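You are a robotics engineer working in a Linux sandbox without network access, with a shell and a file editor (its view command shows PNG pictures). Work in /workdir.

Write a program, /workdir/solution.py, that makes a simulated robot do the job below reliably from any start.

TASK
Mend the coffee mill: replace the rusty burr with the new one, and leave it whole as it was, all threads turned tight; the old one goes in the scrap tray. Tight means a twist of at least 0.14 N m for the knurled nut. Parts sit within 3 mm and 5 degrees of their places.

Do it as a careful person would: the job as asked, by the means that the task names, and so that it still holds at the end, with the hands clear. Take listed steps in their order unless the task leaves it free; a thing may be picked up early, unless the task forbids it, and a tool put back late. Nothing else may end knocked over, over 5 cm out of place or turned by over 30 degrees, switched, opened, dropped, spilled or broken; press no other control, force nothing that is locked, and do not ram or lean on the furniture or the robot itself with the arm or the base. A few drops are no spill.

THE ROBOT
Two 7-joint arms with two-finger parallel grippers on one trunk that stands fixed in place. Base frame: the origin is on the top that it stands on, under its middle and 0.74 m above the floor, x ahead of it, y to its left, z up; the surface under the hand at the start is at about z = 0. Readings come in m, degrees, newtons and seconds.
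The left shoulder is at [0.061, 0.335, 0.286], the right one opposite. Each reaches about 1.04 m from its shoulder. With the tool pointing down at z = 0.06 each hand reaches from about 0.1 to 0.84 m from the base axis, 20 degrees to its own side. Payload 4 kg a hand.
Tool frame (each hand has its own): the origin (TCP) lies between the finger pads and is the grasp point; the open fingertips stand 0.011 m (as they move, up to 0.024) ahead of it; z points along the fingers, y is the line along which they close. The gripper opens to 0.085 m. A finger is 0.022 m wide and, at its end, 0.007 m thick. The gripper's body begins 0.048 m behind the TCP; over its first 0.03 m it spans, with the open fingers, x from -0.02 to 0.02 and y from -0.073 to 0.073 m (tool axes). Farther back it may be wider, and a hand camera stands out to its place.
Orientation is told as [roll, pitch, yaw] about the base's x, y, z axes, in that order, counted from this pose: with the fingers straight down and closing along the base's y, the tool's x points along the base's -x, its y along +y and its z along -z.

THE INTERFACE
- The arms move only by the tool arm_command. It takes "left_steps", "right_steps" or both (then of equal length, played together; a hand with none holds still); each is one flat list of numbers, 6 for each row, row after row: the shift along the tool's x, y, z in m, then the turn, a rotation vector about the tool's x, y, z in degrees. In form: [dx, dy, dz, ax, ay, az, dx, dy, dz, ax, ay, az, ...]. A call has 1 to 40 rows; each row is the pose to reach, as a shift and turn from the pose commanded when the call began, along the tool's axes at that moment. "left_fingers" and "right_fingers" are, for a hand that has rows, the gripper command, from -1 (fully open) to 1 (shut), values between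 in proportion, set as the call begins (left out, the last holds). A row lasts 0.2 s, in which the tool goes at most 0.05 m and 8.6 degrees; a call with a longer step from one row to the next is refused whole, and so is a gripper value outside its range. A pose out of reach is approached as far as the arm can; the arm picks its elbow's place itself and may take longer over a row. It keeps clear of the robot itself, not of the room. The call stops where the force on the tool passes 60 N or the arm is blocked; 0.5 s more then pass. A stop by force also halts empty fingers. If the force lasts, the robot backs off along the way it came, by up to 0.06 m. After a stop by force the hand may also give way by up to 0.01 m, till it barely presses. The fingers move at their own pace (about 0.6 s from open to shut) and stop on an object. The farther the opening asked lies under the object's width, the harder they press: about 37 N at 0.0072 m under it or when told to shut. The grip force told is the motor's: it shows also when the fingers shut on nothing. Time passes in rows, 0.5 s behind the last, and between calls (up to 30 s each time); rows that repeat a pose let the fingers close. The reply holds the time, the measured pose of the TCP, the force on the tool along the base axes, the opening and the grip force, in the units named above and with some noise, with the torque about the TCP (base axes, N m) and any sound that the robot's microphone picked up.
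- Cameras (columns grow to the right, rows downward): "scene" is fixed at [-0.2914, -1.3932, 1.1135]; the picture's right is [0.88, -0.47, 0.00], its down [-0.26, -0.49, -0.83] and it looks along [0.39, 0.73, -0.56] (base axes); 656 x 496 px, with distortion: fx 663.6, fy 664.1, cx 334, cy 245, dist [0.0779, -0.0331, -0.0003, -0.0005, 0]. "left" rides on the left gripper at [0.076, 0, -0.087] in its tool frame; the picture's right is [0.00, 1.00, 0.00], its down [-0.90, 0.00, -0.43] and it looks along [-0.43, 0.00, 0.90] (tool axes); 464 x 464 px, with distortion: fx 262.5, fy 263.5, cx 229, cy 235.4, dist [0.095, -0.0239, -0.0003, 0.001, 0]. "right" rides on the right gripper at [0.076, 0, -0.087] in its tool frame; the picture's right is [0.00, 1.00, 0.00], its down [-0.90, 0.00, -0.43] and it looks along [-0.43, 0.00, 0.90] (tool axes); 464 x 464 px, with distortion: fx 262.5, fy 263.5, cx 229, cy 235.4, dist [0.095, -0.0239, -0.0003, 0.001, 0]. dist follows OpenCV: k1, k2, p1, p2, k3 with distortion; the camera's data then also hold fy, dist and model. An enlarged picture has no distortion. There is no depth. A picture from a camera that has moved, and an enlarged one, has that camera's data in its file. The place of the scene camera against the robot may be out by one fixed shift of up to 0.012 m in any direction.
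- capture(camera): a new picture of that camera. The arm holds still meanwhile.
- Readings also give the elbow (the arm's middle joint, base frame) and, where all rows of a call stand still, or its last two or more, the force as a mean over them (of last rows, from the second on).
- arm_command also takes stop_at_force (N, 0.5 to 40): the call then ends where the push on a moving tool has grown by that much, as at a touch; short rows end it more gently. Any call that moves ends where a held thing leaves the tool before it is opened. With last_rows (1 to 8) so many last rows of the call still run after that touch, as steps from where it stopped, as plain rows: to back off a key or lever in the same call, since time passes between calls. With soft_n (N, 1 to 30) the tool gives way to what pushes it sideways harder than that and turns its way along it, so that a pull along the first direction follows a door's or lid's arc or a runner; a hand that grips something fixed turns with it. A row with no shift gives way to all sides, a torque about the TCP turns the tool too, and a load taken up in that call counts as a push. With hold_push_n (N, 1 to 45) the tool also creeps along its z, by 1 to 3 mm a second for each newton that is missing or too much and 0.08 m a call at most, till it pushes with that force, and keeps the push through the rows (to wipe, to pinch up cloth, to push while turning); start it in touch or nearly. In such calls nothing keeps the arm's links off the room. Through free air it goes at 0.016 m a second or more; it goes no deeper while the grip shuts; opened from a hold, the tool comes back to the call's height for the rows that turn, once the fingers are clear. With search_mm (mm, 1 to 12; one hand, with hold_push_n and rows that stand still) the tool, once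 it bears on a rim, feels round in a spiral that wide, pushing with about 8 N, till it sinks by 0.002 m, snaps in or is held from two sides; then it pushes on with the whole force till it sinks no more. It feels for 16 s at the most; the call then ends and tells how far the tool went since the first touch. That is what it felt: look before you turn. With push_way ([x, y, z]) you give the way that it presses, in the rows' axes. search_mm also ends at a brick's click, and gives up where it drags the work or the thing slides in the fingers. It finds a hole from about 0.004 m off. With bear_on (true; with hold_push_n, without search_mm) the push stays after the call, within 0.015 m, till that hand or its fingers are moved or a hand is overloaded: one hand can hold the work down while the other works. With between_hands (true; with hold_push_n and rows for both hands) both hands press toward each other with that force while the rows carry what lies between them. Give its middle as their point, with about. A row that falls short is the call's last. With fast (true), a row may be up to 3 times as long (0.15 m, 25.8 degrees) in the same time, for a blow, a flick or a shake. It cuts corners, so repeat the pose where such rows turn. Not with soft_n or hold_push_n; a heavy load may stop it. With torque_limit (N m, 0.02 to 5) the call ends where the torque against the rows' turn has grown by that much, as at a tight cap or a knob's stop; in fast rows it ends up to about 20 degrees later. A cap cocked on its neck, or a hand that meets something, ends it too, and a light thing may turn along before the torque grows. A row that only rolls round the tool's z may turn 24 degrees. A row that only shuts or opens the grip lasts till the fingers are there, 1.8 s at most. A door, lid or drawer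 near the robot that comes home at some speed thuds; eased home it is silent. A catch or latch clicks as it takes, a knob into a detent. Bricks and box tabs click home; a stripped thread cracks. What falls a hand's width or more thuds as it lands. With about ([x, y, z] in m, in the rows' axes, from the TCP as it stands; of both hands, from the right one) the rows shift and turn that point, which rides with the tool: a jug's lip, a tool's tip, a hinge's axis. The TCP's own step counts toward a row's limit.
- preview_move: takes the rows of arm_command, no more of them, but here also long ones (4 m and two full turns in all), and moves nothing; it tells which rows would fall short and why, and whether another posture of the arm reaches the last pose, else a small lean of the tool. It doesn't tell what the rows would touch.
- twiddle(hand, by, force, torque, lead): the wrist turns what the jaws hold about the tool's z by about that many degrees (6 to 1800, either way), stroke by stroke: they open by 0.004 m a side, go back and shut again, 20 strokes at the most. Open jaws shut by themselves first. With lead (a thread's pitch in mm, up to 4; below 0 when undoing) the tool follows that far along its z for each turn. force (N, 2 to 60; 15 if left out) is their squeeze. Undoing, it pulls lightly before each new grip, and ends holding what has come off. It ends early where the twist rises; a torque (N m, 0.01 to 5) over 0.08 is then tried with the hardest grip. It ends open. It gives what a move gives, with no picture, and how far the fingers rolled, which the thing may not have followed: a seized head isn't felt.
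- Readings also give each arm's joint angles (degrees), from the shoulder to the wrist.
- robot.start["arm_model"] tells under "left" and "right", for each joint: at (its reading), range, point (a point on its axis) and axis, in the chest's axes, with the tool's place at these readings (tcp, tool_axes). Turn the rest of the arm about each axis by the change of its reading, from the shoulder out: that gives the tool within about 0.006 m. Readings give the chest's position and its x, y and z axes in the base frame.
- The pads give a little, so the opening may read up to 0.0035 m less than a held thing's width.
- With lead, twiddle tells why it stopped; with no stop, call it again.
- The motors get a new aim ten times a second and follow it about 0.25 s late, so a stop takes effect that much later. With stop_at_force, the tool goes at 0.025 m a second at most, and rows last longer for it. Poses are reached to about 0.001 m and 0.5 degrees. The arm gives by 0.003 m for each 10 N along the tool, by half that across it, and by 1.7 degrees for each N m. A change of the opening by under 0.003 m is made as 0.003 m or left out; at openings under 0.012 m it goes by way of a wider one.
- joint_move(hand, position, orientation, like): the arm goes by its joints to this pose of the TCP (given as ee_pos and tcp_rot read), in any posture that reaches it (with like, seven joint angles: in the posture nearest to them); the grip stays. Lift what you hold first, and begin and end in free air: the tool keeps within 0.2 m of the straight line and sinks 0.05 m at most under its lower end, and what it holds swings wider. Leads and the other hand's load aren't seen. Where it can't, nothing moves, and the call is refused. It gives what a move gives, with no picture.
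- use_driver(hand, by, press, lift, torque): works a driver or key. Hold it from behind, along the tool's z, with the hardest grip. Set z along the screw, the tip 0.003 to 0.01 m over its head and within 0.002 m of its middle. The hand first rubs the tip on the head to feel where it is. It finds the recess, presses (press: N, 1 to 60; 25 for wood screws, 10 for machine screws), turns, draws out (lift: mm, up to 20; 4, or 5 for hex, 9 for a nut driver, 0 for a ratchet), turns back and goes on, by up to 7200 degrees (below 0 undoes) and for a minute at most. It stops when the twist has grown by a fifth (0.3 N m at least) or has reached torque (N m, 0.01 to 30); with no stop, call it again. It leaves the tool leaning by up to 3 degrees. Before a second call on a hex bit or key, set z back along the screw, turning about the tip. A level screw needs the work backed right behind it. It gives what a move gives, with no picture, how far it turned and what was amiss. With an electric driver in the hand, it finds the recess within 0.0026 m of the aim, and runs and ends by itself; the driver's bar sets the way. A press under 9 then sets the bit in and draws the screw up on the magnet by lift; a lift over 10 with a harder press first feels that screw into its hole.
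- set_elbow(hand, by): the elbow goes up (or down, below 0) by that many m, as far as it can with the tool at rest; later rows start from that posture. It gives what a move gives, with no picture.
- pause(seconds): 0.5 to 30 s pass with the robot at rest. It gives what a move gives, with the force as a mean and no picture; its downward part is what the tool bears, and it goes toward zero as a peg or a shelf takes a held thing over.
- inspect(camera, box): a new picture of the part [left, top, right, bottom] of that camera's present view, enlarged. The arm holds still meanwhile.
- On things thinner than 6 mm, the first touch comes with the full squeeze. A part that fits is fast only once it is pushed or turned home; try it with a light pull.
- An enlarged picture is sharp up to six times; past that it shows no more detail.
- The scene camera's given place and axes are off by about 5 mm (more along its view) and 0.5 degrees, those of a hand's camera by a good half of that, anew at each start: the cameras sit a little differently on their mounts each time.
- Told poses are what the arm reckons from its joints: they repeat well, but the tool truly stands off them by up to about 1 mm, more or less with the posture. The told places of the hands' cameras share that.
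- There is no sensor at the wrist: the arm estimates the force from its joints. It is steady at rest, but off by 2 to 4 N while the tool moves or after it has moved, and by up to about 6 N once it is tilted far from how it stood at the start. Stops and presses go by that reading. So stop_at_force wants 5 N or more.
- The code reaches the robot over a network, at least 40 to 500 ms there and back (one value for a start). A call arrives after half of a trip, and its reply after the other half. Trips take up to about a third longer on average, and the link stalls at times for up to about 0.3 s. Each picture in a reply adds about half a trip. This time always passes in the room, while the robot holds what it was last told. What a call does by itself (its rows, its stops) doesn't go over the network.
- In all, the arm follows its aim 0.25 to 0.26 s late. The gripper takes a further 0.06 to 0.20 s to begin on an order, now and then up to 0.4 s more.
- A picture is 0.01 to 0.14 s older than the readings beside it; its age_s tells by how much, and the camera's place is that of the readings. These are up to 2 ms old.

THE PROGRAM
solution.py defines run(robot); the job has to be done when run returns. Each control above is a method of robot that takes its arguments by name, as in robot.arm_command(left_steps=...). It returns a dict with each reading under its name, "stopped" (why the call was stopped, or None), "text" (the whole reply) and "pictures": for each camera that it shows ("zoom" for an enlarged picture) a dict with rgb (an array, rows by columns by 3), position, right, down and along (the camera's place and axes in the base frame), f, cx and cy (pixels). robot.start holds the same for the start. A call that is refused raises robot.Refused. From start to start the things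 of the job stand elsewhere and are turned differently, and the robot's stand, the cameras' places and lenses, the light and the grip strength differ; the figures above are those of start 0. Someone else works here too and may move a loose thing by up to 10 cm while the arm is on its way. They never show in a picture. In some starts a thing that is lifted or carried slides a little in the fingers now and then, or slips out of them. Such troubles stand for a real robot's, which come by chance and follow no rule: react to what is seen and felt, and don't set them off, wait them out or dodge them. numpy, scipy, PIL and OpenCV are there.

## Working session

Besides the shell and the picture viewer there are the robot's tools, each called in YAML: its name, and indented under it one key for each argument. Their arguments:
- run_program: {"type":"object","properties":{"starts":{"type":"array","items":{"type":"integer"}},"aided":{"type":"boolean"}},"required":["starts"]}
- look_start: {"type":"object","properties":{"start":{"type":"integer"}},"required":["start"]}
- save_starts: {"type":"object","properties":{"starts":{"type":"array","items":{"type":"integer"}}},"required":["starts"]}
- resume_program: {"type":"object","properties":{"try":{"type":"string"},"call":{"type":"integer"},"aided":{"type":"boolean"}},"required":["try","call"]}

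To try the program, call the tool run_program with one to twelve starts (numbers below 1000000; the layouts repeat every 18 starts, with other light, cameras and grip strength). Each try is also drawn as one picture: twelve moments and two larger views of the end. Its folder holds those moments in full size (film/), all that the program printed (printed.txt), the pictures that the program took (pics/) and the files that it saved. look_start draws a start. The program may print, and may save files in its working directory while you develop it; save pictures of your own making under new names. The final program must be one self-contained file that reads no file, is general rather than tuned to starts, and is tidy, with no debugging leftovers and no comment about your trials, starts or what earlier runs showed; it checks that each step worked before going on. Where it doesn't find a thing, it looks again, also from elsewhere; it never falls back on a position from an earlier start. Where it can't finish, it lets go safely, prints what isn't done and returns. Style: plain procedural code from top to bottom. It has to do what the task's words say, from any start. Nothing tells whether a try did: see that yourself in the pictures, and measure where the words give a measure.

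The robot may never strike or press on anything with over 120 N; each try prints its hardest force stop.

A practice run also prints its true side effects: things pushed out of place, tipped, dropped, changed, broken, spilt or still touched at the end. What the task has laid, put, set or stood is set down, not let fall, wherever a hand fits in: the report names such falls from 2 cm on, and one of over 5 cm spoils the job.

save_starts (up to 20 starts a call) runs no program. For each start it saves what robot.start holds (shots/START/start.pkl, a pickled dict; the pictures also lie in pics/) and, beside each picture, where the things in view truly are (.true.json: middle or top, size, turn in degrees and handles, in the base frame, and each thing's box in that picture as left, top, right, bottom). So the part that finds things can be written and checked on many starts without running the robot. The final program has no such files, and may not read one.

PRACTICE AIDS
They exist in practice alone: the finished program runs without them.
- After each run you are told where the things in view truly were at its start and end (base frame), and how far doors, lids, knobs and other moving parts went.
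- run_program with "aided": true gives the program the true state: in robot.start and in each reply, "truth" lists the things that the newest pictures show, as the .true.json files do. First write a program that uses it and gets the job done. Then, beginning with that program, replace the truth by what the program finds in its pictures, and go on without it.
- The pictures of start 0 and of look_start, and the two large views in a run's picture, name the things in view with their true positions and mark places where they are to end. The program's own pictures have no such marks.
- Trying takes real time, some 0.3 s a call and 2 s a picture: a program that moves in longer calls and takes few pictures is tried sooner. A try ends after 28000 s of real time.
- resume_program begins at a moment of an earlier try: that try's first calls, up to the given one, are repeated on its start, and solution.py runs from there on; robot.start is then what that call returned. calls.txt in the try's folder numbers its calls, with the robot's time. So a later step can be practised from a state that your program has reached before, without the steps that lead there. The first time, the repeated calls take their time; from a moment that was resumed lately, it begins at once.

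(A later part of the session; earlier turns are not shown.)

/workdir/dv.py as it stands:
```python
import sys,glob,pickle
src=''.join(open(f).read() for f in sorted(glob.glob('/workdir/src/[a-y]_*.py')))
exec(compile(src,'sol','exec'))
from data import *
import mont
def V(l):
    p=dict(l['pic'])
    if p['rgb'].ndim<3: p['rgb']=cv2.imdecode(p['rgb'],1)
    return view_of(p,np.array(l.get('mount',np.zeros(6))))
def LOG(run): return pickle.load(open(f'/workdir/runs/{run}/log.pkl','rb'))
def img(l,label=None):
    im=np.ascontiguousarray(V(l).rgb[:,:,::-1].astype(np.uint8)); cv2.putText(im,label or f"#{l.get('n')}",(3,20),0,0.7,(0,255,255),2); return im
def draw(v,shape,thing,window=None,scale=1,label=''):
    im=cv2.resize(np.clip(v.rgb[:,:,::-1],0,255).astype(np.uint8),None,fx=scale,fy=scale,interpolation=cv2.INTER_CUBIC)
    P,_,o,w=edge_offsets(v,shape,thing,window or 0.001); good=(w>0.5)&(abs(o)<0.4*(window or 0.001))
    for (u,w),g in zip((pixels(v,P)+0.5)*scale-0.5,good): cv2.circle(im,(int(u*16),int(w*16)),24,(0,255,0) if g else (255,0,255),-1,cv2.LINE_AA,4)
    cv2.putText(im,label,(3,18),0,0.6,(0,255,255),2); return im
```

```bash
cd /workdir && cat src/e_room.py src/f_look.py
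```

```text
# ---------------------------------------------------------------- the room on the table

CHART_MIDDLE, CHART_REACH, CHART_CELL = np.array([0.35, 0.0, 0.0]), 0.8, 0.01
CHART = level_grid(CHART_MIDDLE, CHART_REACH, CHART_CELL, 0)
CHART_LEVELS = np.arange(0, 0.33, 0.02)
TRUNK = [(-0.02, 0, 0.045, 0.8), (0.015, 0, 0.05, 0.15)]        # x, y, radius and top
HAND_BALLS = np.array(                                           # x, y, z and radius, in the tool's frame
    [(0, side * y, z, radius) for y, z, radius in ((0.024, 0.012, 0.012), (0.03, -0.016, 0.018), (0.045, -0.055, 0.027))
     for side in (-1, 1)]
    + [(0.068, y, -0.1, 0.032) for y in (-0.025, 0.025)]
    + [(0, 0, z, 0.048) for z in (-0.1, -0.15, -0.2, -0.25)] + [(0, 0, -WRIST_TO_TCP, 0.065)])
FINGER_BALLS = 4


def past_the_fingers(view):
    """Mask of the part of a plain picture that the open fingers leave free."""
    mask = np.zeros(view.rgb.shape[:2], np.float32)
    mask[3:275, 3:-3] = mask[275:430, 150:310] = 1
    return mask


def chart_room(job):
    """Chart where the table is bare, and how far each cell above it is from clutter. A cell counts as free air
    if the table shows through it or, allowing for things that lean, through those below it.
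    The job's own things are left out."""
    masks = [bare_table(view) * past_the_fingers(view) for view in job.overviews]
    free = np.stack([np.max([sampled(mask, pixels(view, CHART + z * UP))
                             for view, mask in zip(job.overviews, masks)], 0) for z in CHART_LEVELS], -1) > 0.5
    for name, thing in job.things.items():
        free[apart(CHART, thing[0]) < KINDS[name].radius + 0.015] = True
    job.bare = free[..., 0].copy()
    for level in range(1, len(CHART_LEVELS)):
        free[..., level] |= ndimage.minimum_filter(free[..., level - 1], 3 if level % 4 == 2 else 1)
    free = np.pad(free, ((0, 0), (0, 0), (0, 8)), constant_values=True)
    job.gaps = ndimage.distance_transform_edt(free, sampling=(CHART_CELL, CHART_CELL, CHART_LEVELS[1])) - CHART_CELL / 2


def charted(chart, points):
    """What a flat or a solid chart holds at these points."""
    index = (points - CHART[0, 0]) / (CHART_CELL, CHART_CELL, CHART_LEVELS[1])
    return ndimage.map_coordinates(chart, np.moveaxis(index, -1, 0)[:chart.ndim], order=1, mode="nearest")


def hidden(job, view, ignored):
    """Chart of where the table is known to lie behind something in a view."""
    blocked, known = np.zeros(CHART.shape[:2], bool), columns(job, ignored)
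    for z in np.arange(0.02, 0.3, 0.02):
        points = CHART + (view.position - CHART) * z / view.position[2]
        blocked |= charted(job.gaps, points) < 0.003
        for x, y, radius, top in known:
            blocked |= (apart(points, np.array([x, y, 0])) < radius + 0.008) & (z < top + 0.02)
    return blocked


def columns(job, ignored):
    """The job's things as upright cylinders: x, y, radius and top."""
    return [(*(thing[0] + thing[1] @ (x, y, 0))[:2], radius, thing[0][2] + top)
            for name, thing in job.things.items() if name not in ignored
            for x, y, radius, top in job.kinds[name].columns]


def table_room(job, ignored):
    """Chart of how far each cell of the table is from anything that stands on it, and from its edge."""
    room = ndimage.distance_transform_edt(job.bare, sampling=CHART_CELL)
    for x, y, radius, _ in columns(job, ignored):
        room = np.minimum(room, apart(CHART, np.array([x, y, 0])) - radius)
    return room


def brink(job):
    """Chart of how close each cell is to the table's edge: 1 at the edge, falling to 0 within."""
    top = np.zeros(job.bare.shape, np.uint8)
    cv2.fillConvexPoly(top, cv2.convexHull(cv2.findNonZero(ndimage.binary_opening(job.bare, iterations=3) * np.uint8(1))), 1)
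    return np.exp(-ndimage.distance_transform_edt(top, sampling=CHART_CELL) / 0.1)


def clearance(job, hand, tool, ignored, load=()):
    """The least gap between the hand or arm and anything around; load adds the balls of a held part."""
    elbow, wrist = arm_points(hand, *tool)
    balls = [(tool[0] + tool[1] @ ball[:3], ball[3]) for ball in [*HAND_BALLS, *load]]
    balls += [(middle, 0.05) for middle in np.linspace(wrist, elbow, 5)[1:]]
    balls += [(elbow + share * (SHOULDER[hand] - elbow), 0.05) for share in (0.2, 0.4, 0.6)]
    middles, radii = np.stack([middle for middle, _ in balls], -2), np.array([radius for _, radius in balls])
    gaps = np.full(middles.shape[:-1], np.inf) if job.gaps is None else charted(job.gaps, middles)
    body = slice(FINGER_BALLS, len(HAND_BALLS))
    gaps[..., body] = np.minimum(gaps[..., body], middles[..., body, 2])
    robot = TRUNK + [(*SHOULDER[arm][:2], 0.06, 0.35 if arm == hand else 0.8) for arm in HANDS]
    for x, y, radius, top in robot + columns(job, ignored):
        beside = np.hypot(middles[..., 0] - x, middles[..., 1] - y) - radius
        gaps = np.minimum(gaps, np.hypot(np.maximum(beside, 0), np.maximum(middles[..., 2] - top, 0)))
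    return (gaps - radii).min(-1)


def ease(job, hand, tool, lift=0.0, ignored=()):
    """Rates a pose, and the way up from it, by the margin (m) that it leaves; EASY at best, below 0 it won't do."""
    twist = np.abs(wrist_turn(hand, *tool) - 180)
    margin = np.min([-overreach(hand, *tool), -overreach(hand, *raised(tool, lift)), 0.001 * (145 - twist),
                     clearance(job, hand, tool, ignored)], 0)
    return np.minimum(margin, EASY) - 2e-5 * twist


# ---------------------------------------------------------------- choosing hands, grips, places and ways

SPINS = np.arange(0, 360, 10)
CARRY_HEIGHT, WAY_CELL = 0.04, 0.025


def clear_height(place):
    """How far a part has to rise from a place to be in free air."""
    return max(SPINDLE_TOP + 0.015 - place[2], 0.01) if place[2] > 0.1 else CARRY_HEIGHT


def supports(job, place):
    """The things on or in which a part at this place stands."""
    if place[2] > 0.1:
        return {"mill"} | job.mounted
    return {"tray"} if apart(place, job.things["tray"][0]) < 0.05 else set()


def ease_with(job, hand, name, thing, grip):
    """Rates holding a part at poses that are all on the mill, all in the tray or all on the table."""
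    place = thing[0].reshape(-1, 3)[0]
    return ease(job, hand, joined(thing, grip), clear_height(place), {name} | supports(job, place))


def awkwardness(tool, former):
    """A little for a tool that leans, and for one that has to turn far from a former pose."""
    cosine = (np.sum(tool[1] * former[1], (-2, -1)) - 1) / 2
    return 4e-6 * tilt_of(tool) ** 2 + 4e-5 * np.degrees(np.arccos(np.clip(cosine, -1, 1)))


def best_grip(job, name, targets=None, grips=None):
    """The margin, the hand and its pose in the part's frame that best suit both where the part is
    and one of the poses to which it may go."""
    grips, options = grips or job.kinds[name].grips, []
    tools = joined(job.things[name], grips)
    for hand in HANDS:
        here = ease_with(job, hand, name, job.things[name], grips)
        there, awkward = np.full((1, len(here)), EASY), awkwardness(tools, tools)
        if targets:
            ends = targets[0][..., None, :], targets[1][:, None]
            there = ease_with(job, hand, name, ends, grips)
            awkward = awkward + awkwardness(joined(ends, grips), tools)
        margin = np.minimum(here, there)
        rating = margin + 0.1 * np.maximum(here, there) - awkward - 0.012 * (hand != job.hand)
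        end, index = np.unravel_index(rating.argmax(), rating.shape)
        options.append((rating[end, index], margin[end, index], hand, (grips[0][index], grips[1][index])))
    return max(options, key=lambda option: option[0])[1:]


def turns_of(thing, symmetry):
    """A pose at all its turns by multiples of symmetry."""
    return stacked([spun(thing, spin) for spin in SPINS[SPINS % max(symmetry, 1) == 0]])


def best_of(job, targets, cost=0.0):
    """The margin and the pose, of several, that is easiest to reach with the held part."""
    margin = ease_with(job, job.hand, job.held, targets, job.grip)
    index = np.argmax(margin - awkwardness(joined(targets, job.grip), pose(job, job.hand)) - cost)
    return margin[index], (targets[0][index], targets[1][index])


def parking_places(job, name, near):
    """Poses for a part on the bare table, away from all else and close to a place, with what each costs."""
    kind = job.kinds[name]
    spare = (table_room(job, {name}) - kind.radius)[::2, ::2].ravel()
    spots = CHART[::2, ::2].reshape(-1, 3)
    reach = apart(spots, SHOULDER[job.hand])
    seen = ndimage.distance_transform_edt(sampled(bare_table(job.glance), pixels(job.glance, CHART)) > 0.5, CHART_CELL)
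    risk = 0.1 * brink(job) + 0.04 * (seen < kind.radius + 0.01)
    cost = (0.2 * apart(spots, near) - np.minimum(spare, 0.06) + risk[::2, ::2].ravel()) / 3
    chosen = [index for index in np.argsort(cost) if spare[index] > 0.015 and 0.27 < reach[index] < 0.7][:150]
    if not chosen:
        raise Unfinished(f"there is no free place for the {name}")
    index, spin = (grid.ravel() for grid in np.meshgrid(chosen, SPINS[::2]))
    return upright(spots[index] - kind.middle * heading(spin), spin), cost[index]


def low_way(job, goal):
    """Poses that take the held part to a tool pose: low, over the bare table, and clear of everything.
    None if there is no such way."""
    hand, start = job.hand, pose(job, job.hand)
    outline = placed(job.kinds[job.held].hull, inverse(job.grip))[:, :3]
    hang = max(-(outline @ start[1][2]).min(), -(outline @ goal[1][2]).min())
    low, high = np.minimum(start[0], goal[0]) - 0.3, np.maximum(start[0], goal[0]) + 0.3
    low[2], high[2] = CARRY_HEIGHT + hang, 0.36 + hang
    grid = np.meshgrid(*[np.arange(*limits, WAY_CELL) for limits in zip(low, high)])
    places = np.vstack([start[0], goal[0], np.stack(grid, -1).reshape(-1, 3)])
    share = length(places - start[0]) / (length(places - start[0]) + length(places - goal[0]) + 1e-9)
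    first, last = coordinates(hand, start), coordinates(hand, goal)
    rows = np.c_[places, first[3:] + np.outer(share, (last - first)[3:])]
    tools = tool_at(rows)
    load = [np.r_[point, 0.003] for point in outline[::len(outline) // 16]]
    margin = np.minimum(clearance(job, hand, tools, {job.held}, load), EASY - 2 * overreach(hand, *tools))
    exposure = charted(1 + 3 * np.exp(-np.maximum(table_room(job, {job.held}), 0) / 0.05) + 30 * brink(job), places)
    cost = 0.05 + np.abs(places[:, 2] - hang) * exposure + 0.1 * (np.maximum(EASY - margin, 0) / 0.01) ** 3
    one, other = spatial.cKDTree(places).query_pairs(1.8 * WAY_CELL, output_type="ndarray").T
    links = (length(places[one] - places[other]) + 1e-6) * (cost[one] + cost[other])
    graph = sparse.csr_matrix((links, (one, other)), shape=(len(places),) * 2)
    way, following = [0], dijkstra(graph, directed=False, indices=1, return_predecessors=True)[1]
    while way[-1] > 1 or len(way) == 1:
        way.append(following[way[-1]])
    if way[-1] != 1 or margin[way].min() < min(0.01, *margin[:2]) - 0.004:
        return None
    smooth = ndimage.gaussian_filter1d(rows[way], 0.7, axis=0, mode="nearest")
    stations = [start] + [tool_at(row) for row in smooth[1:-1]] + [goal]
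    return [tool for pair in zip(stations, stations[1:]) for tool in path_between(hand, *pair)]


def viewpoints(job, hand, place):
    """Poses from which the hand's camera looks down on a place from different sides, the best first."""
    tools = []
    for turn in (180, 90, 270):
        yaw = azimuth(hand, place) + turn
        spot = at(place, LOOK_Z) + 0.045 * heading(yaw)
        spot -= max(apart(spot, SHOULDER[hand]) - 0.85, 0) * heading(azimuth(hand, spot))
        tools.append((spot, eased(hand, spot, tool_axes(yaw))))
    return [tool for tool in tools if ease(job, hand, tool) > -0.01]

# ---------------------------------------------------------------- looking

SURVEY = ((30, 0.33, 0.50, 10), (18, 0.60, 0.48, 35), (-25, 0.55, 0.48, 30), (-75, 0.42, 0.48, 20))
ON_THE_LEVEL = (0.02, 0.02, 1e-4, 0.02, 0.02, 10)
FOUND, SURE = 0.3, 0.45


def survey_pose(hand, bearing, reach, z, lean):
    """The bearing is told for the right arm, from its shoulder; the left arm mirrors it."""
    bearing *= 1 if hand == "right" else -1
    return at(SHOULDER[hand] + reach * heading(bearing), z), tool_axes(bearing + 180, lean * heading(bearing - 90))


def snapshot(job, hand):
    return view_of(job.robot.capture(camera=hand)["pictures"][hand], job.eyes[hand].mount)


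def close_up(job, hand, shape, thing, margin):
    """An enlarged picture of a shape at a pose, and of a margin (m) around it."""
    eye, tool = job.eyes[hand], pose(job, hand)
    points = placed(shape, joined(inverse(tool), thing))[:, :3]
    spots, size = pixels(eye, points), len(eye.rgb) - 1
    low, high = np.clip(spots.min(0), 0, size), np.clip(spots.max(0), 0, size)
    half = (high - low).max() / 2 + margin * eye.focal[0] / np.linalg.norm(points.mean(0) - eye.position)
    half = int(np.clip(half, size / 11, size / 2))
    x, y = (int(value) for value in np.clip((low + high) / 2, half, size - half))
    return view_of(job.robot.inspect(camera=hand, box=[x - half, y - half, x + half, y + half])["pictures"]["zoom"], eye.mount)


def in_sight(job, hand, shape, thing):
    """Those edges of a shape at a pose that neither the fingers nor the held part hide from the hand's camera."""
    eye, half = job.eyes[hand], job.reply[hand + "_opening"] / 2
    finger = np.array([(x, y, z) for x in (-0.012, 0.012) for y, z in
                       ((half, FINGERTIP), (half + 0.009, FINGERTIP), (half, -0.05), (half + 0.05, -0.05))])
    blocks = [finger, finger * (1, -1, 1)]
    if job.held:
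        blocks.append(placed(job.kinds[job.held].hull, inverse(job.grip))[:, :3])
    spots = pixels(eye, placed(shape, joined(inverse(pose(job, hand)), thing))[:, :3])
    return shape[np.all([spatial.Delaunay(pixels(eye, block)).find_simplex(spots) < 0 for block in blocks], 0)]


def closer_look(job, hand, name, guess):
    """The pose of a thing that stands within a centimetre of a guess, and the share of its edges that show."""
    shape, kind = shape_of(job, name), job.kinds[name]
    view, fits = close_up(job, hand, shape, guess, 0.012), [(guess, 0.0)]
    for start in [guess] + matches(view, shape, kind.symmetry, guess[0], 0.01, 0.0008, 2):
        edges = in_sight(job, hand, shape, start)
        if len(edges) > len(shape) / 4:
            fits.append(fitted([view], edges, start, ON_THE_LEVEL, (0.002, 0.001)))
    thing, share = max(fits, key=lambda fit: fit[1])
    return turned_least(job, name, kind, (at(thing[0], guess[0][2]), thing[1])), share


def sight(job, hand, name):
    """Look for a thing from where the hand is: first at its last known place, then all around that."""
    last = job.things[name]
    thing, share = closer_look(job, hand, name, last)
    if share < SURE and name not in job.mounted:
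        for guess in matches(snapshot(job, hand), shape_of(job, name), job.kinds[name].symmetry, last[0], 0.14, 0.002, 4):
            if share < SURE:
                thing, share = max((thing, share), closer_look(job, hand, name, guess), key=lambda fit: fit[1])
    if share > FOUND:
        note_pose(job, name, thing)
    return share > FOUND


def find(job, name):
    """See a thing with the hand at work, from other sides if need be. Returns whether it stood where it was thought to."""
    hand, before = job.hand, job.things[name]
    steady = name not in job.mounted or find(job, "mill")
    if not sight(job, hand, name):
        steady = False
        for tool in viewpoints(job, hand, job.things[name][0]):
            travel(job, hand, *tool, height=LOOK_Z)
            if sight(job, hand, name):
                break
        else:
            raise Lost(name)
    after = job.things[name]
    return steady and apart(before[0], after[0]) < 0.012 and abs(wrapped(yaw_of(after) - yaw_of(before))) < 12


def height_of(job, name, guess):
    """The height of the foot of a thing that stands on the mill's axis."""
    shape = KINDS[name].edges
    view = close_up(job, job.hand, shape, guess, 0.012)
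    fits = [fitted([view], shape, raised(guess, shift), (5e-5, 5e-5, 0.02, 0.02, 0.02, 1), (0.002, 0.001))
            for shift in (-0.008, -0.004, 0, 0.004, 0.008)]
    return max(fits, key=lambda fit: fit[1])[0][0][2]


def calibrate(job, hand):
    """Fit the mill's pose together with the camera's mount to views from several sides. Returns whether that worked."""
    shape, views = shape_of(job, "mill"), []
    tools = viewpoints(job, hand, job.things["mill"][0])
    for tool in tools:
        travel(job, hand, *tool, height=LOOK_Z if views else TRAVEL_Z)
        views.append(snapshot(job, hand))
        job.overviews.append(views[-1])
        if len(views) == 1:
            mill = matches(views[0], shape, 90, job.things["mill"][0], 0.14, 0.003, 1)[0]
        views.append(close_up(job, hand, shape, mill, 0.008))
    if not views:
        return False
    mill, share = fitted(views, shape, mill, ON_THE_LEVEL, (0.008, 0.004, 0.002, 0.001), [0.003] * 3 + [0.4] * 3)
    if share > FOUND:
        note_pose(job, "mill", turned_least(job, "mill", MILL, (at(mill[0], 0), mill[1])))
    if share > SURE:
        job.eyes[hand].mount = views[0].mount
        job.calibrated.add(hand)
    return share > SURE


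def take_turn(job, hand):
    """Make this the hand at work: the other one goes aside, and this one's camera gets calibrated."""
    if job.hand not in (None, hand):
        travel(job, job.hand, *survey_pose(job.hand, *SURVEY[-1]))
    job.hand = hand
    for _ in range(2):
        if hand not in job.calibrated:
            calibrate(job, hand)


def best_hand(job, places):
    """The hand that has these places most at arm's length; the one at work is preferred."""
    return min(HANDS, key=lambda hand: max(abs(apart(place, SHOULDER[hand]) - 0.48) for place in places)
               - 0.2 * (hand == job.hand))


def likely_places(views, name):
    """Where the mill (brass amid copper), the tray (red) or the new burr (thin, standing alone) may be, best first."""
    cell, scores = 0.005, []
    cells = level_grid(CHART_MIDDLE, CHART_REACH, cell, 0)
    distance = np.hypot(*np.mgrid[-23:24, -23:24]) * cell

    def seen(view, mask, z, shift=0.0):
        return sampled(mask * past_the_fingers(view), pixels(view, cells + z * UP + shift))

    def spread(chart, inner, outer):
        band = ((distance >= inner) & (distance <= outer)).astype(np.float32)
        return cv2.filter2D(chart, -1, band / band.sum())

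    for view in views:
        bare, (greenness, redness) = bare_table(view), tints(view)
        red = np.clip(4 * redness - 1, 0, 1)
        if name == "mill":
            brass = np.clip((2 * greenness + redness - 0.35) / 0.3, 0, 1) * ((redness > -0.05) & (redness < 0.42))
            scores.append(spread(seen(view, red, 0.172), 0.02, 0.046) * spread(seen(view, brass, 0.207), 0, 0.012))
        elif name == "tray":
            scores.append(spread(seen(view, red, 0.028), 0, 0.05) * spread(seen(view, bare, 0.02), 0.085, 0.11))
        else:
            away = cells - at(view.position, 0)
            away /= np.linalg.norm(away, axis=-1, keepdims=True) + 1e-9
            around = [(z, sign * gap * np.cross(away, UP)) for z, gap in ((0, 0.04), (0.04, 0.036), (0.08, 0.028))
                      for sign in (-1, 1)] + [(0.085, 0.026 * away), (0, -0.04 * away)]
            scores.append(np.mean([seen(view, 1 - bare, z) for z in (0.01, 0.03, 0.05, 0.07)], 0)
                          * np.mean([seen(view, bare, z, shift) for z, shift in around], 0) ** 2)
    score = blurred(np.sort(scores, 0)[-3:].mean(0), 1.0)
    peaks = (score == ndimage.maximum_filter(score, 15)) & (score > 0.005)
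    places = cells[peaks][np.argsort(-score[peaks])]
    return [place for place in places if min(apart(place, SHOULDER[hand]) for hand in HANDS) < 0.92]


def survey(job, sway):
    """Pictures of the whole table from both hands, which end aside."""
    views = [snapshot(job, hand) for hand in HANDS]
    for bearing, reach, z, lean in SURVEY:
        for hand in HANDS:
            travel(job, hand, *survey_pose(hand, bearing + sway, reach, z, lean))
            views.append(snapshot(job, hand))
    return views


def identify(job, name, place):
    """Go and see whether a thing is at a likely place."""
    job.things[name] = upright(place, 0)
    take_turn(job, best_hand(job, [place]))
    if name == "mill":
        seen = job.hand in job.calibrated
    else:
        tools = viewpoints(job, job.hand, place)
        if tools:
            travel(job, job.hand, *tools[0])
            job.overviews.append(snapshot(job, job.hand))
        seen = bool(tools) and sight(job, job.hand, name)
    if not seen:
        del job.things[name]
    return seen


def find_things(job):
    """Find the mill, the new burr and the tray, and chart what else stands on the table."""
    for sway in (0, -12):
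        views = survey(job, sway)
        job.overviews += views
        guesses = {name: likely_places(views, name)[:count] for name, count in (("mill", 3), ("new burr", 10), ("tray", 5))}
        job.hand = best_hand(job, [CHART_MIDDLE] + [places[0] for places in guesses.values() if places])
        for name, places in guesses.items():
            if name not in job.things and not any(identify(job, name, place) for place in places):
                break
            if name == "mill":
                note_parts(job)
        else:
            return chart_room(job)
    raise Unfinished(f"the {name} was not found")


def note_parts(job):
    """See which way the crank points, and keep the poses of the parts on the mill."""
    mill, arm, view = job.things["mill"], CRANK.edges[-32:], snapshot(job, job.hand)
    crank = matches(view, arm, 360, at(mill[0], CRANK.seat), 0, 0.0015, 1)[0]
    crank = fitted([view], arm, crank, ON_THE_LEVEL, (0.002, 0.0015))[0]
    job.crank_turn = yaw_of(crank) - yaw_of(mill)
    job.things.update({name: seat_of(job, name) for name in job.mounted})
```

```bash
cd /workdir && cat src/g_steps.py
```

```text
# ---------------------------------------------------------------- taking and placing

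FINGER_PLAY = 0.018


def set_fingers(job, gap):
    play(job, job.hand, [pose(job, job.hand)], gap=gap)


def squeeze(job, name):
    """Grip as hard as the fingers can. Returns whether they then read the part's width."""
    set_fingers(job, 0.0)
    return abs(opening(job) - job.kinds[name].width) < 0.003


def rise(job, height, step=0.02, **options):
    return move(job, job.hand, *raised(pose(job, job.hand), height), step=step, **options)


def lower(job, tool, step=0.005):
    """Gently down to a pose, unless the hand is held up twice at one height. Returns the height that is left."""
    for _ in range(TRIES):
        before = pose(job, job.hand)[0][2]
        if not move(job, job.hand, *tool, step=step, stop_at_force=8) or before - pose(job, job.hand)[0][2] < 0.002:
            break
    return pose(job, job.hand)[0][2] - tool[0][2]


def reach_for(job, name):
    """Bring the open fingers round a part, looking on the way. Returns False if it has moved or they are held up."""
    hand = job.hand
    travel(job, hand, *above(hand, joined(job.things[name], job.grip)))
    job.glance = snapshot(job, hand)
    if not find(job, name):
        return False
    move(job, hand, *backed(joined(job.things[name], job.grip), 0.08), gap=job.kinds[name].width + FINGER_PLAY, rest=1)
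    if is_upright(job, name) and not find(job, name):
        return False
    tool = joined(job.things[name], job.grip)
    move(job, hand, *backed(tool, 0.045))
    return lower(job, tool) < 0.003


def draw_back(job, width):
    """Open the fingers round a part so wide, and draw them off it."""
    set_fingers(job, width + FINGER_PLAY)
    move(job, job.hand, *backed(pose(job, job.hand), 0.075), step=0.02)


def grasp(job, name, targets=None):
    """Close the fingers on a part where it stands, so that it can go to one of the targets."""
    for _ in range(TRIES):
        margin, hand, job.grip = best_grip(job, name, targets)
        if margin < -0.015:
            raise Unfinished(f"no hand can get at the {name}")
        take_turn(job, hand)
        if reach_for(job, name):
            if squeeze(job, name):
                job.held = name
                return
            draw_back(job, max(opening(job), job.kinds[name].width))
    raise Unfinished(f"the {name} could not be gripped")


def hold_fit(view, kind, grip):
    """The pose of a held part against where it should be, and the share of its edges found; it may have slid."""
    slack = (0.003, 0.003, 0.003, 3, 3, 3 if kind.symmetry else 0.01)
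    starts = [upright(side * grip[1][:, 0] - drop * UP, 0) for drop in (0, 0.003, 0.006, 0.01) for side in (0, -0.003, 0.003)]
    fits = [fitted([view], kind.edges, start, slack, (0.002, 0.0012, 0.0008)) for start in starts]
    return max(fits, key=lambda fit: fit[1] - 10 * length(fit[0][0]))


def check_hold(job):
    """See how the part sits in the fingers now."""
    if is_upright(job, job.held):
        kind, expected = job.kinds[job.held], held_pose(job)
        view = seen_from(expected, close_up(job, job.hand, kind.edges, expected, 0.008))
        thing, share = hold_fit(view, kind, job.grip)
        if share > FOUND and (length(thing[0]) > 0.0025 or tilt_of(thing) > 4):
            job.grip = joined(inverse(thing), job.grip)


def lift(job):
    """Draw the held part straight up into free air."""
    check_hold(job)
    rise(job, clear_height(job.things[job.held][0]), step=0.01)
    job.mounted.discard(job.held)


def carry(job, thing):
    """Bring the held part to a pose."""
    place, axes = joined(thing, job.grip)
    goal = place, eased(job.hand, place, axes)
    way = low_way(job, goal)
    if way:
        check_arrival(job, job.hand, place, play(job, job.hand, way))
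    else:
        travel(job, job.hand, *goal)


def release(job, height):
    """Let go of the held part, whose foot is at that height."""
    name, thing = job.held, held_pose(job)
    job.things[name], job.held = upright(at(thing[0], height), yaw_of(thing)), None
    draw_back(job, job.kinds[name].width)


def set_down(job, target):
    """Stand the held part at a pose below the hand, and see that it stands. Returns False if something is in the way."""
    name = job.held
    check_hold(job)
    move(job, job.hand, *joined(raised(target, 0.015), job.grip), step=0.02)
    if lower(job, joined(raised(target, -0.003), job.grip), step=0.003) > 0.014:
        rise(job, CARRY_HEIGHT)
        return False
    release(job, target[0][2])
    find(job, name)
    return True


def park(job):
    """Stand the held part on the bare table near the mill."""
    for _ in range(TRIES):
        margin, target = best_of(job, *parking_places(job, job.held, job.things["mill"][0]))
        if margin < -0.005:
            break
        carry(job, raised(target, CARRY_HEIGHT))
        if set_down(job, target):
            return
        job.bare &= apart(CHART, target[0]) > 0.05
    raise Unfinished(f"there is no free place for the {job.held}")


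def slide_home(job, tool):
    """Lower the held part to a tool pose, feeling round wherever it catches."""
    for _ in range(3):
        if lower(job, raised(tool, -0.001), step=0.004) < 0.003:
            break
        here = pose(job, job.hand)
        play(job, job.hand, [here] * 3, hold_push_n=8, search_mm=3, push_way=(-here[1][2]).tolist())
        tool = at(pose(job, job.hand)[0], tool[0][2]), tool[1]


def put_on(job, symmetry, home):
    """Set the held part on the mill, with its foot at the height home."""
    name, kind = job.held, KINDS[job.held]
    for _ in range(TRIES):
        carry(job, raised(best_of(job, turns_of(seat_of(job, name), symmetry))[1], SPINDLE_TOP + 0.045 - kind.seat))
        if not find(job, "mill"):
            continue
        check_hold(job)
        seat = best_of(job, turns_of(seat_of(job, name), symmetry))[1]
        if name == "crank":
            seat = spun(seat, wrapped(yaw_of(job.things["new burr"]) - yaw_of(seat), 90))
        tool = joined((at(seat[0], home), seat[1]), job.grip)
        move(job, job.hand, *raised(tool, SPINDLE_TOP + 0.006 - home), step=0.02, rest=1)
        slide_home(job, tool)
        check_hold(job)
        if held_pose(job)[0][2] < home + 0.003:
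            job.mounted.add(name)
            return
        rise(job, SPINDLE_TOP + 0.015 - held_pose(job)[0][2], step=0.01)
    raise Unfinished(f"the {name} did not go on")


# ---------------------------------------------------------------- the nut

STROKE, ROLL_STEP = 220, 13
NUT_GRIP = 0.002 + FINGERTIP


def roll(job, angle, wait=0, **options):
    """Turn the hand about its own axis alone; an angle above 0 is counterclockwise from above."""
    tool = pose(job, job.hand)
    angles = np.linspace(0, angle, int(abs(angle) / ROLL_STEP) + 2)[1:]
    return play(job, job.hand, [tool] * wait + [spun(tool, -part) for part in angles], **options)


def take_nut(job, turn):
    """Grip the nut on the spindle anew, with the wrist turned from its middle."""
    roll(job, 180 + turn - wrist_turn(job.hand, *pose(job, job.hand)), wait=3, gap=NUT.width + 0.012)
    axis = at(job.things["mill"][0], NUT.seat + THREAD_PITCH * np.clip(job.nut_turns, 0, THREAD_TURNS) + NUT_GRIP)
    move(job, job.hand, axis, tool_axes(azimuth(job.hand, axis) + 180 + turn))
    if not squeeze(job, "nut"):
        raise Lost("nut")


def stroke(job, angle, **options):
    """One stroke on the nut; an angle above 0 undoes it. Counts the turns that the nut is from its seat."""
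    take_nut(job, -angle / 2)
    before = wrist_turn(job.hand, *pose(job, job.hand))
    stopped = roll(job, angle, **options)
    job.nut_turns += (wrist_turn(job.hand, *pose(job, job.hand)) - before) / 360
    return stopped


def mean_twist(job):
    """Turn the nut on in small steps; once it is home the pads slide round it. Returns the mean twist that takes."""
    take_nut(job, 30)
    twists = []
    for _ in range(20):
        roll(job, -3)
        twists.append(job.reply[job.hand + "_wrist_torque"][2])
    return np.mean(twists)


def undo_nut(job):
    """Unscrew the nut; ends holding it just clear of the spindle."""
    grasp(job, "nut")
    for spare in (0.4, 1.6, 2.8, 4.0):
        job.held = None
        while job.nut_turns < THREAD_TURNS + spare:
            if stroke(job, STROKE):
                raise Unfinished("the nut does not turn")
        job.held, job.things["nut"], start = "nut", held_pose(job), pose(job, job.hand)
        rise(job, 0.007, step=0.002, rest=2)
        pull = -job.reply[job.hand + "_contact_force"][2]
        check_hold(job)
        if pull < 7 and held_pose(job)[0][2] > SPINDLE_TOP - 0.001:
            return
        lower(job, start, step=0.002)
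    raise Unfinished("the nut does not come off")


def do_up_nut(job):
    """Screw the nut down its thread and tight. Returns the twist that it took."""
    job.held, job.nut_turns = None, min(job.nut_turns, THREAD_TURNS)
    for _ in range(24):
        if job.nut_turns > THREAD_TURNS - 1.5:
            stopped = stroke(job, -STROKE, hold_push_n=5)
        else:
            stopped = stroke(job, -STROKE, **({"torque_limit": 0.2} if job.nut_turns < 1.5 else {}))
        if (stopped or job.nut_turns < 0) and mean_twist(job) > TIGHT:
            twist = mean_twist(job)
            if twist > TIGHT + 0.03:
                job.nut_turns, job.things["nut"] = 0.0, seat_of(job, "nut")
                draw_back(job, NUT.width)
                return twist
    raise Unfinished("the nut did not get tight")
```

```bash
cd /workdir && cat src/h_fallen.py src/k_job.py src/z_dev.py
```

```text
# ---------------------------------------------------------------- parts that have fallen

def strange_places(job, name, views):
    """Places at which the table was bare before and is covered in all the views that should show it."""
    bare, seen = np.zeros((2,) + CHART.shape[:2], bool)
    for view in views:
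        spots = pixels(view, CHART + 0.005 * UP)
        bare |= sampled(bare_table(view), spots) > 0.5
        seen |= (sampled(past_the_fingers(view), spots) > 0.5) & ~hidden(job, view, {name})
    patches = blurred((seen & ~bare & (table_room(job, {name}) > 0.005)).astype(np.float32), 1.5)
    return list(CHART[(patches == ndimage.maximum_filter(patches, 9)) & (patches > 0.17)])


def views_of(job, place, radius):
    """Plain and enlarged pictures of a place from two sides."""
    take_turn(job, best_hand(job, [place]))
    set_fingers(job, FULL_OPENING)
    plain, enlarged = [], []
    for tool in viewpoints(job, job.hand, place)[:2]:
        travel(job, job.hand, *tool, height=LOOK_Z)
        plain.append(snapshot(job, job.hand))
        enlarged.append(close_up(job, job.hand, ring(radius, 0.01, 12), upright(place, 0), 0.0))
    return plain, enlarged


def best_rest(views, kinds, place, reach):
    """The share of edges found, the kind and the pose of whichever kind best fits the views around a place."""
    fits = [(0.0, None, None)]
    for kind in kinds:
        for view in views:
            for start in matches(view, kind.edges, kind.symmetry, place, reach + kind.middle, 0.0015, 2):
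                thing, share = fitted(views, kind.edges, start, ON_THE_LEVEL, (0.003, 0.0015, 0.001))
                fits.append((share, kind, upright(at(thing[0], place[2]), yaw_of(thing))))
    return max(fits, key=lambda fit: fit[0])


def is_on_spindle(job, name):
    """Look whether a lost part sits on the spindle, at whatever height, and keep its pose if so."""
    kind, axis = KINDS[name], job.things["mill"][0]
    plain, views = views_of(job, at(axis, kind.seat + kind.columns[0][3] / 2), kind.radius + kind.middle + 0.02)
    fits = []
    for z in np.linspace(kind.seat, min(kind.entry, kind.seat + 0.012), 4):
        start = matches(views[0], kind.edges, kind.symmetry, at(axis, z), 0.002, 0.001, 1)[0]
        fits.append(fitted(views, kind.edges, start, (0.001, 0.001, 0.01, 0.02, 0.02, 10), (0.003, 0.0015, 0.001)))
    thing, share = max(fits, key=lambda fit: fit[1])
    if share > SURE:
        job.kinds[name], job.things[name], job.glance = kind, turned_least(job, name, kind, thing), plain[0]
        job.mounted.add(name)
    return share > SURE


def search(job, name):
    """Find a lost part and how it lies: on the spindle, in the tray, or wherever the table is newly covered."""
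    near, kinds = job.things[name][0], [KINDS[name]] + RESTS[name]
    if apart(near, job.things["mill"][0]) < 0.2 and is_on_spindle(job, name):
        return
    size = max(kind.radius for kind in kinds)
    views, visited, surveyed, place = [], [], False, at(near, 0)
    for _ in range(14):
        plain, enlarged = views_of(job, place, size + 0.045)
        views += plain
        visited.append(place)
        share, kind, thing = best_rest(enlarged, kinds, place, 0.04)
        if share > SURE:
            job.kinds[name], job.things[name], job.glance = kind, turned_least(job, name, kind, thing), plain[0]
            return
        while True:
            places = strange_places(job, name, views) + [raised(job.things["tray"], TRAY_FLOOR)[0]]
            places = [place for place in places if min(length(place - other) for other in visited) > 0.025]
            if places or surveyed:
                break
            views, surveyed = views + survey(job, 0), True
        if not places:
            break
        place = min(places, key=lambda place: apart(place, near))
    raise Unfinished(f"the {name} is nowhere to be seen")


def turn_over(job, name):
    """Take a fallen part, turn it toward the upright, and let it settle on a free place."""
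    kind, found = job.kinds[name], job.things[name]
    if not kind.symmetry:
        job.things[name] = max((spun(found, spin) for spin in SPINS),
                               key=lambda thing: ease_with(job, job.hand, name, thing, kind.grips).max())
    places, cost = parking_places(job, name, found[0])
    targets = joined(places, kind.righted)
    grasp(job, name, targets)
    lift(job)
    margin, target = best_of(job, targets, cost)
    if margin < -0.005:
        raise Unfinished(f"there is no room to turn the {name} over")
    carry(job, raised(target, CARRY_HEIGHT))
    tool = joined(target, job.grip)
    lower(job, raised(tool, max(0.002 - fingertips_low(tool, kind.width + FINGER_PLAY), 0)))
    release(job, 0.0)
    move(job, job.hand, *above(job.hand, pose(job, job.hand)))


def recover(job, name):
    """Find a lost part and, unless it is scrap, stand it the right way up."""
    job.mounted.discard(name)
    draw_back(job, opening(job))
    for _ in range(TRIES):
        search(job, name)
        if is_upright(job, name) or name == "rusty burr":
            return
        turn_over(job, name)
    raise Unfinished(f"the {name} does not stand up")


# ---------------------------------------------------------------- the job

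def take_off(job, name):
    if name not in job.mounted:
        return
    if name == "nut":
        undo_nut(job)
    else:
        grasp(job, name)
    lift(job)
    park(job)


def tray_places(job):
    """Poses for the rusty burr in the middle of the tray."""
    places, axes = turns_of(raised(job.things["tray"], TRAY_FLOOR), 0)
    return places - job.kinds["rusty burr"].middle * axes[..., 0], axes


def scrap_rusty_burr(job):
    if "tray" in supports(job, job.things["rusty burr"][0]):
        return
    grasp(job, "rusty burr", tray_places(job))
    lift(job)
    for _ in range(TRIES):
        carry(job, raised(best_of(job, tray_places(job))[1], CARRY_HEIGHT))
        if find(job, "tray") and set_down(job, best_of(job, tray_places(job))[1]):
            return
    raise Unfinished("the rusty burr does not go into the tray")


def is_seated(job, name):
    """Look whether a part sits in its place on the mill."""
    find(job, name)
    thing = job.things[name]
    return apart(thing[0], job.things["mill"][0]) < 0.003 and height_of(job, name, thing) < KINDS[name].seat + 0.003


def put_back(job, name):
    symmetry = 90 if name == "new burr" else 360
    for _ in range(TRIES):
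        grasp(job, name, turns_of(seat_of(job, name), symmetry))
        lift(job)
        put_on(job, symmetry, KINDS[name].seat)
        release(job, KINDS[name].seat)
        if is_seated(job, name):
            return
    raise Unfinished(f"the {name} does not sit in its place")


def put_back_crank(job):
    """Put the crank on its square, and turn both to where the crank pointed before."""
    if "crank" not in job.mounted:
        travel(job, job.hand, *viewpoints(job, job.hand, job.things["mill"][0])[0], height=LOOK_Z)
        find(job, "new burr")
    put_back(job, "crank")
    for _ in range(3):
        error = wrapped(yaw_of(seat_of(job, "crank")) - yaw_of(job.things["crank"]))
        if abs(error) < 1.5:
            break
        grasp(job, "crank", turns_of(seat_of(job, "crank"), 360))
        roll(job, error)
        release(job, CRANK.seat)
        find(job, "crank")


def put_back_nut(job):
    grasp(job, "nut", turns_of(seat_of(job, "nut"), 0))
    if "nut" not in job.mounted or job.nut_turns >= THREAD_TURNS:
        lift(job)
        put_on(job, 0, NUT.seat + THREAD_PITCH * THREAD_TURNS)
        job.nut_turns = THREAD_TURNS
    job.twist = do_up_nut(job)


def check_mill(job):
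    """See that the nut is down and that the hopper has stayed in its place."""
    for name in ("nut", "hopper"):
        if not any(is_seated(job, name) for _ in range(3)):
            raise Unfinished(f"the {name} does not sit in its place")


def stand_back(job):
    travel(job, job.hand, *survey_pose(job.hand, *SURVEY[-1]))


STEPS = ([("find the things", find_things)]
         + [(f"take off the {name}", take_off, name) for name in ("nut", "crank", "hopper")]
         + [("put the rusty burr in the scrap tray", scrap_rusty_burr)]
         + [(f"put on the {name}", put_back, name) for name in ("new burr", "hopper")]
         + [("put on the crank", put_back_crank), ("put on the nut and turn it tight", put_back_nut)]
         + [("check the mill", check_mill), ("take the hand away", stand_back)])


def new_job(robot):
    job = SimpleNamespace(robot=robot, reply=robot.start, hand=None, held=None, grip=None, gaps=None, things={},
                          kinds=dict(KINDS), mounted={"nut", "crank", "hopper", "rusty burr"}, nut_turns=0.0,
                          calibrated=set(), eyes={}, overviews=[])
    for hand in HANDS:
        job.eyes[hand] = seen_from(pose(job, hand), view_of(robot.start["pictures"][hand], np.zeros(6)))
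    return job


def do_step(job, step, *arguments):
    """Do a step; whenever a part gets lost, find it, stand it up and begin the step anew."""
    lost = None
    for _ in range(TRIES):
        try:
            if lost:
                recover(job, lost)
            return step(job, *arguments)
        except Lost as loss:
            lost = str(loss)
            if job.held or lost not in RESTS:
                break
            print(f"The {lost} has slipped away; looking for it.")
    raise Unfinished(f"the {lost} is lost")


def let_go(job):
    """Set down whatever the hand holds, and take the hand away."""
    try:
        if job.held and job.held not in job.mounted:
            park(job)
        if job.hand:
            job.held = None
            draw_back(job, opening(job))
            stand_back(job)
    except (Unfinished, Lost, job.robot.Refused) as trouble:
        print(f"The hand stays where it is: {trouble}.")


def run(robot):
    job = new_job(robot)
    for index, (_, step, *arguments) in enumerate(STEPS):
        try:
            do_step(job, step, *arguments)
        except (Unfinished, robot.Refused) as trouble:
            print(f"Stopped: {trouble}. Not done: {'; '.join(step[0] for step in STEPS[index:])}.")
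            return let_go(job)
    print(f"The mill is mended; its nut took a twist of {job.twist:.2f} N m.")


# ---------------------------------------------------------------- dev
import pickle, traceback, time
DEV=SimpleNamespace(depth=0,truth={},job=None,log=[],last=None,tag='',calls=0,states=0)
def trace(*a):
    with open('trace.txt','a') as f: print('  '*DEV.depth+' '.join(str(x) for x in a),file=f)
TN={'mill':'coffee mill','nut':'knurled nut','crank':'mill crank','hopper':'copper hopper','rusty burr':'rusty burr','new burr':'new burr','tray':'handmill scrap'}
def fmt(x):
    if isinstance(x,tuple) and len(x)==2 and isinstance(x[1],np.ndarray) and x[1].shape==(3,3):
        if x[1][2,2]<0:
            y,l=yaw_and_lean(x[1]); return f"T({x[0][0]*1e3:.1f},{x[0][1]*1e3:.1f},{x[0][2]*1e3:.1f} y{y:.0f} l{np.linalg.norm(l):.1f})"
        return f"P({x[0][0]*1e3:.1f},{x[0][1]*1e3:.1f},{x[0][2]*1e3:.1f} y{yaw_of(x):.1f} t{tilt_of(x):.1f})"
    if isinstance(x,(tuple,list)): return '['+' '.join(fmt(y) for y in x)+']'
    if isinstance(x,np.ndarray): return str(np.round(x,3).tolist()) if x.size<8 else 'arr'
    if isinstance(x,(float,np.floating)): return f"{x:.4f}"
    if isinstance(x,SimpleNamespace): return ''
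    return str(x)[:110]
def tru(name):
    t=DEV.truth.get(TN.get(name))
    if not t: return ''
    c=t.get('centre',t.get('top')); return f" | true {c[0]*1e3:.0f},{c[1]*1e3:.0f} z{t.get('foot_top_z')} y{t.get('yaw')} t{t.get('tilt')}"
def state(job):
    h=job.hand
    if not h: return f" t={job.reply['t']}"
    r=job.reply
    return f" t={r['t']} {h[0]} {fmt(pose(job,h))} F{r[h+'_contact_force']} o{r[h+'_opening']} g{r[h+'_finger_force']} el{r[h+'_elbow'][2]:.2f}"
def wrap(name,head=False,st=True,truth=False):
    f=globals()[name]
    def g(*a,**k):
        if head: trace('>',name,fmt(a[1:])); DEV.depth+=1
        if name in('closer_look','height_of','check_hold','calibrate'): DEV.tag=(name,)+tuple(x for x in a[1:] if isinstance(x,str))
        try: r=f(*a,**k)
        except Exception as e:
            if not isinstance(e,Unfinished) and not hasattr(e,'shown'): e.shown=1; trace(traceback.format_exc())
            trace('!',name,repr(e)); raise
        finally:
            if head: DEV.depth-=1
        job=DEV.job
        nm=[x for x in a[1:] if isinstance(x,str) and x in TN]+[job.held or ('mill' if name=='calibrate' else 'nut')]
        trace('<' if head else '.',name,'' if head else fmt(a[1:]),'->',fmt(r),state(job) if st else '',tru(nm[0]) if truth else '')
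        return r
    globals()[name]=g
for n in ('find_things','take_off','scrap_rusty_burr','put_back','put_back_nut','check_mill','grasp','put_on','park','identify','do_up_nut','undo_nut'): wrap(n,True)
for n in ('lower','stroke','mean_twist','release','travel'): wrap(n)
for n in ('closer_look','height_of','calibrate','check_hold'): wrap(n,st=False,truth=True)
_hold_fit=hold_fit
def hold_fit(*a):
    r=_hold_fit(*a); trace('  hold',fmt(r)); return r
wrap("carry")
_fitted=fitted
def fitted(views,shape,thing,slack,windows,mount_slack=None):
    r=_fitted(views,shape,thing,slack,windows,mount_slack)
    if DEV.tag and DEV.tag[0] in('calibrate',): trace('  fit',fmt(r),np.round(rotvec_of(r[0][1]),1),np.round(views[0].mount*[1e3,1e3,1e3,1,1,1],1) if mount_slack else '')
    return r
_play=play
def play(job,hand,path,gap=None,**o):
    r=_play(job,hand,path,gap,**o)
    if r: trace('  stop:',r[:150])
    return r
class Spy:
    def __init__(s,robot): s.r=robot; s.start=robot.start; s.Refused=robot.Refused
    def __getattr__(s,n):
        def call(**k):
            DEV.calls+=1; r=getattr(s.r,n)(**k)
            for key in r:
                if 'sound' in key or 'heard' in key: trace('  SOUND',key,r[key])
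            if r.get('pictures'):
                T={t['name']:t for t in r.get('truth',[])}; DEV.truth.update(T); job=DEV.job; h=k['camera']
                p=dict(list(r['pictures'].values())[0]); p['rgb']=cv2.imencode('.png',np.asarray(p['rgb'],np.uint8))[1]
                DEV.log.append(dict(n=len(DEV.log),call=n,tag=DEV.tag,hand=h,pic=p,pose=pose(job,h),opening=job.reply[h+'_opening'],mount=job.eyes[h].mount.copy(),truth={a:b for a,b in T.items() if a in TN.values()},things=dict(job.things),held=job.held,grip=job.grip,mounted=set(job.mounted),t=job.reply['t']))
                trace(f'  #{len(DEV.log)-1}',n)
            return r
        return call
_pose=pose
def pose(job,hand):
    DEV.job=job; return _pose(job,hand)
def save_state(job,label):
    d={k:v for k,v in vars(job).items() if k not in('robot','reply','overviews','kinds','glance')}
    d['rests']={n:[x is k for x in RESTS[n]].index(True) for n,k in job.kinds.items() if k is not KINDS[n]}
    DEV.states+=1; pickle.dump(d,open(f'state_{DEV.calls}.pkl','wb')); trace('STATE',DEV.calls,label)
_do_step=do_step
def do_step(job,step,*a):
    save_state(job,(step.__name__,a)); return _do_step(job,step,*a)
_recover=recover
def recover(job,name):
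    trace('SLIP',name,fmt(job.things[name]),state(job),job.reply['stopped']); DEV.truth.pop(TN[name],None)
    print('  from',fmt(job.things[name]),'mill',fmt(job.things['mill']),'t',job.reply['t'],'since grip',round(job.reply['t']-DEV.gript,1),'call',DEV.calls)
    save_state(job,'recover'); return _recover(job,name)
_squeeze=squeeze
def squeeze(job,name):
    r=_squeeze(job,name); DEV.gript=job.reply['t']; return r
DEV.gript=0
_search=search
def search(job,name):
    DEV.tag=('search',name)
    try: _search(job,name)
    finally:
        k=job.kinds[name]; print('  search',name,'upright' if k is KINDS[name] else [x is k for x in RESTS[name]].index(True),fmt(job.things[name]),tru(name))
_best_rest=best_rest
def best_rest(*a):
    r=_best_rest(*a); trace('best_rest',fmt(a[2]),'->',fmt(r[0]),fmt(r[2])); return r
for n in ('is_on_spindle','turn_over','strange_places'): wrap(n,n!='strange_places')
import os
RESUME=None
#RESUME_HERE
if RESUME:
    def new_job(robot):
        job=SimpleNamespace(**pickle.load(open(f'/workdir/{RESUME[0]}/state_{RESUME[1]}.pkl','rb')),robot=robot,reply=robot.start,overviews=[],kinds=dict(KINDS)); job.nut_turns=getattr(job,'nut_turns',0); job.twist=getattr(job,'twist',0)
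        job.kinds.update({n:RESTS[n][i] for n,i in getattr(job,'rests',{}).items()})
        DEV.calls=RESUME[1]; DEV.job=job
        if 'left_ee_pos' not in job.reply: DEV.calls+=1; job.reply=robot.r.pause(seconds=0.5)
        return job
    STEPS=RESUME[2](STEPS)
_run=run
def run(robot):
    t0=time.process_time()
    try: _run(Spy(robot))
    finally:
        pickle.dump(DEV.log,open('log.pkl','wb')); trace('cpu',time.process_time()-t0)
```

```bash
cd /workdir && ls runs | tr '\n' ' '; echo; cat t12.py; grep -h ' hold \[' runs/028*/trace.txt runs/02[56]*/trace.txt | sed 's/.*) \(0\.[0-9]*\)\]/\1/' | sort -n | awk '{a[int($1*20)]++} END{for(i=0;i<=20;i++) print i/20, a[i]+0}' | tr '\n' ';'; echo; grep -h 'calibrate' runs/028*/trace.txt | head -5; grep -h '  fit ' runs/028*/trace.txt | sed 's/.*) \(0\.[0-9]*\)\].*/\1/' | sort -n | tr '\n' ' '
```

```text
002_start0 003_start0 004_start5 005_start5 006_start5 007_start5 008_start0 009_start0 010_start0 011_start0 012_start0 013_start0 014_start0 015_start0 016_start0 016_start12 016_start5 016_start8 017_start0 017_start12 017_start5 017_start8 018_start12 018_start5 018_start8 019_start0 019_start1 019_start10 019_start11 019_start13 019_start14 019_start2 019_start3 019_start4 019_start6 019_start7 019_start9 020_start15 020_start16 020_start17 021_start0 021_start5 022_start1 022_start2 022_start3 022_start5 023_start12 023_start3 023_start4 023_start6 023_start7 023_start9 024_start5 025_start12 025_start2 026_start0 026_start3 026_start5 026_start7 027_start7 028_start10 028_start11 028_start13 028_start14 028_start15 028_start16 028_start17 028_start23 028_start4 028_start6 028_start8 028_start9 029_start10 030_start10 
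# replays closer_look on logged pictures: shares for true and false fits
from dv import *
import dv,glob,os
TN={'mill':'coffee mill','nut':'knurled nut','crank':'mill crank','hopper':'copper hopper','rusty burr':'rusty burr','new burr':'new burr','tray':'handmill scrap'}
R=[os.path.basename(d) for p in sys.argv[1:] for d in sorted(glob.glob(f'runs/{p}*')) if os.path.exists(d+'/log.pkl')]
out={}
for r in R:
  L=LOG(r); eyes={}
  for l in L:
    if l['call']=='capture' and l['hand'] not in eyes: eyes[l['hand']]=seen_from(l['pose'],V(l))
    if l['tag'][:1]==('closer_look',) and l['call']=='inspect':
        name=l['tag'][-1]; h=l['hand']; v=V(l); eyes[h].mount=l['mount']
        job=SimpleNamespace(things=l['things'],mounted=l['mounted'],held=l['held'],grip=l['grip'],kinds=dict(KINDS),eyes=eyes,reply={h+'_opening':l['opening']})
        dv.pose=lambda job,hand: l['pose']; dv.close_up=lambda *a: v
        g=l['things'][name]; p=pixels(v,g[0][None]+0.03*UP*(name!='mill')+0.11*UP*(name=='mill'))[0]
        if not(0<p[0]<v.rgb.shape[1] and 0<p[1]<v.rgb.shape[0]): continue
        th,s=closer_look(job,h,name,g); t=l['truth'].get(TN[name]); e=9
        if t: e=apart(th[0]+getattr(KINDS[name],'middle',0)*th[1][:,0],np.array(t.get('centre',t.get('top'))))
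        out.setdefault((name,l['held'],e<0.004),[]).append((round(float(s),2),r[4:],l['n']))
for k in sorted(out,key=str):
    v=sorted(out[k]); print(k,len(v),v[:2] if k[2] else v[-3:],v[len(v)//2][0])
0 0;0.05 0;0.1 0;0.15 0;0.2 0;0.25 0;0.3 1;0.35 0;0.4 0;0.45 3;0.5 8;0.55 21;0.6 28;0.65 11;0.7 15;0.75 16;0.8 18;0.85 32;0.9 15;0.95 6;1 0;
  . calibrate [right] -> True   | true 243,-79 z[0.0, 0.206] y-32.0 t0
  . calibrate [left] -> True   | true 643,433 z[0.0, 0.206] y144.0 t0
  . calibrate [right] -> True   | true 228,-67 z[0.0, 0.206] y-92.0 t0
  . calibrate [left] -> True   | true 428,258 z[0.0, 0.206] y-141.0 t0
  . calibrate [right] -> True   | true 167,-9 z[0.0, 0.206] y-126.0 t0
  fit [P(427.5,259.1,183.0 y-140.6 t0.0) 1.0000] [   0.     0.  -140.6]  0.5910 0.6385 0.6511 0.6522 0.6558 0.6562 0.6562 0.6562 0.6577 0.6604 0.6664 0.6709 0.6713 0.6808 0.6875 0.6985 0.7020 0.7089 0.7184 0.7654 0.7925 0.7990 0.8125 0.8391 0.8438 
```

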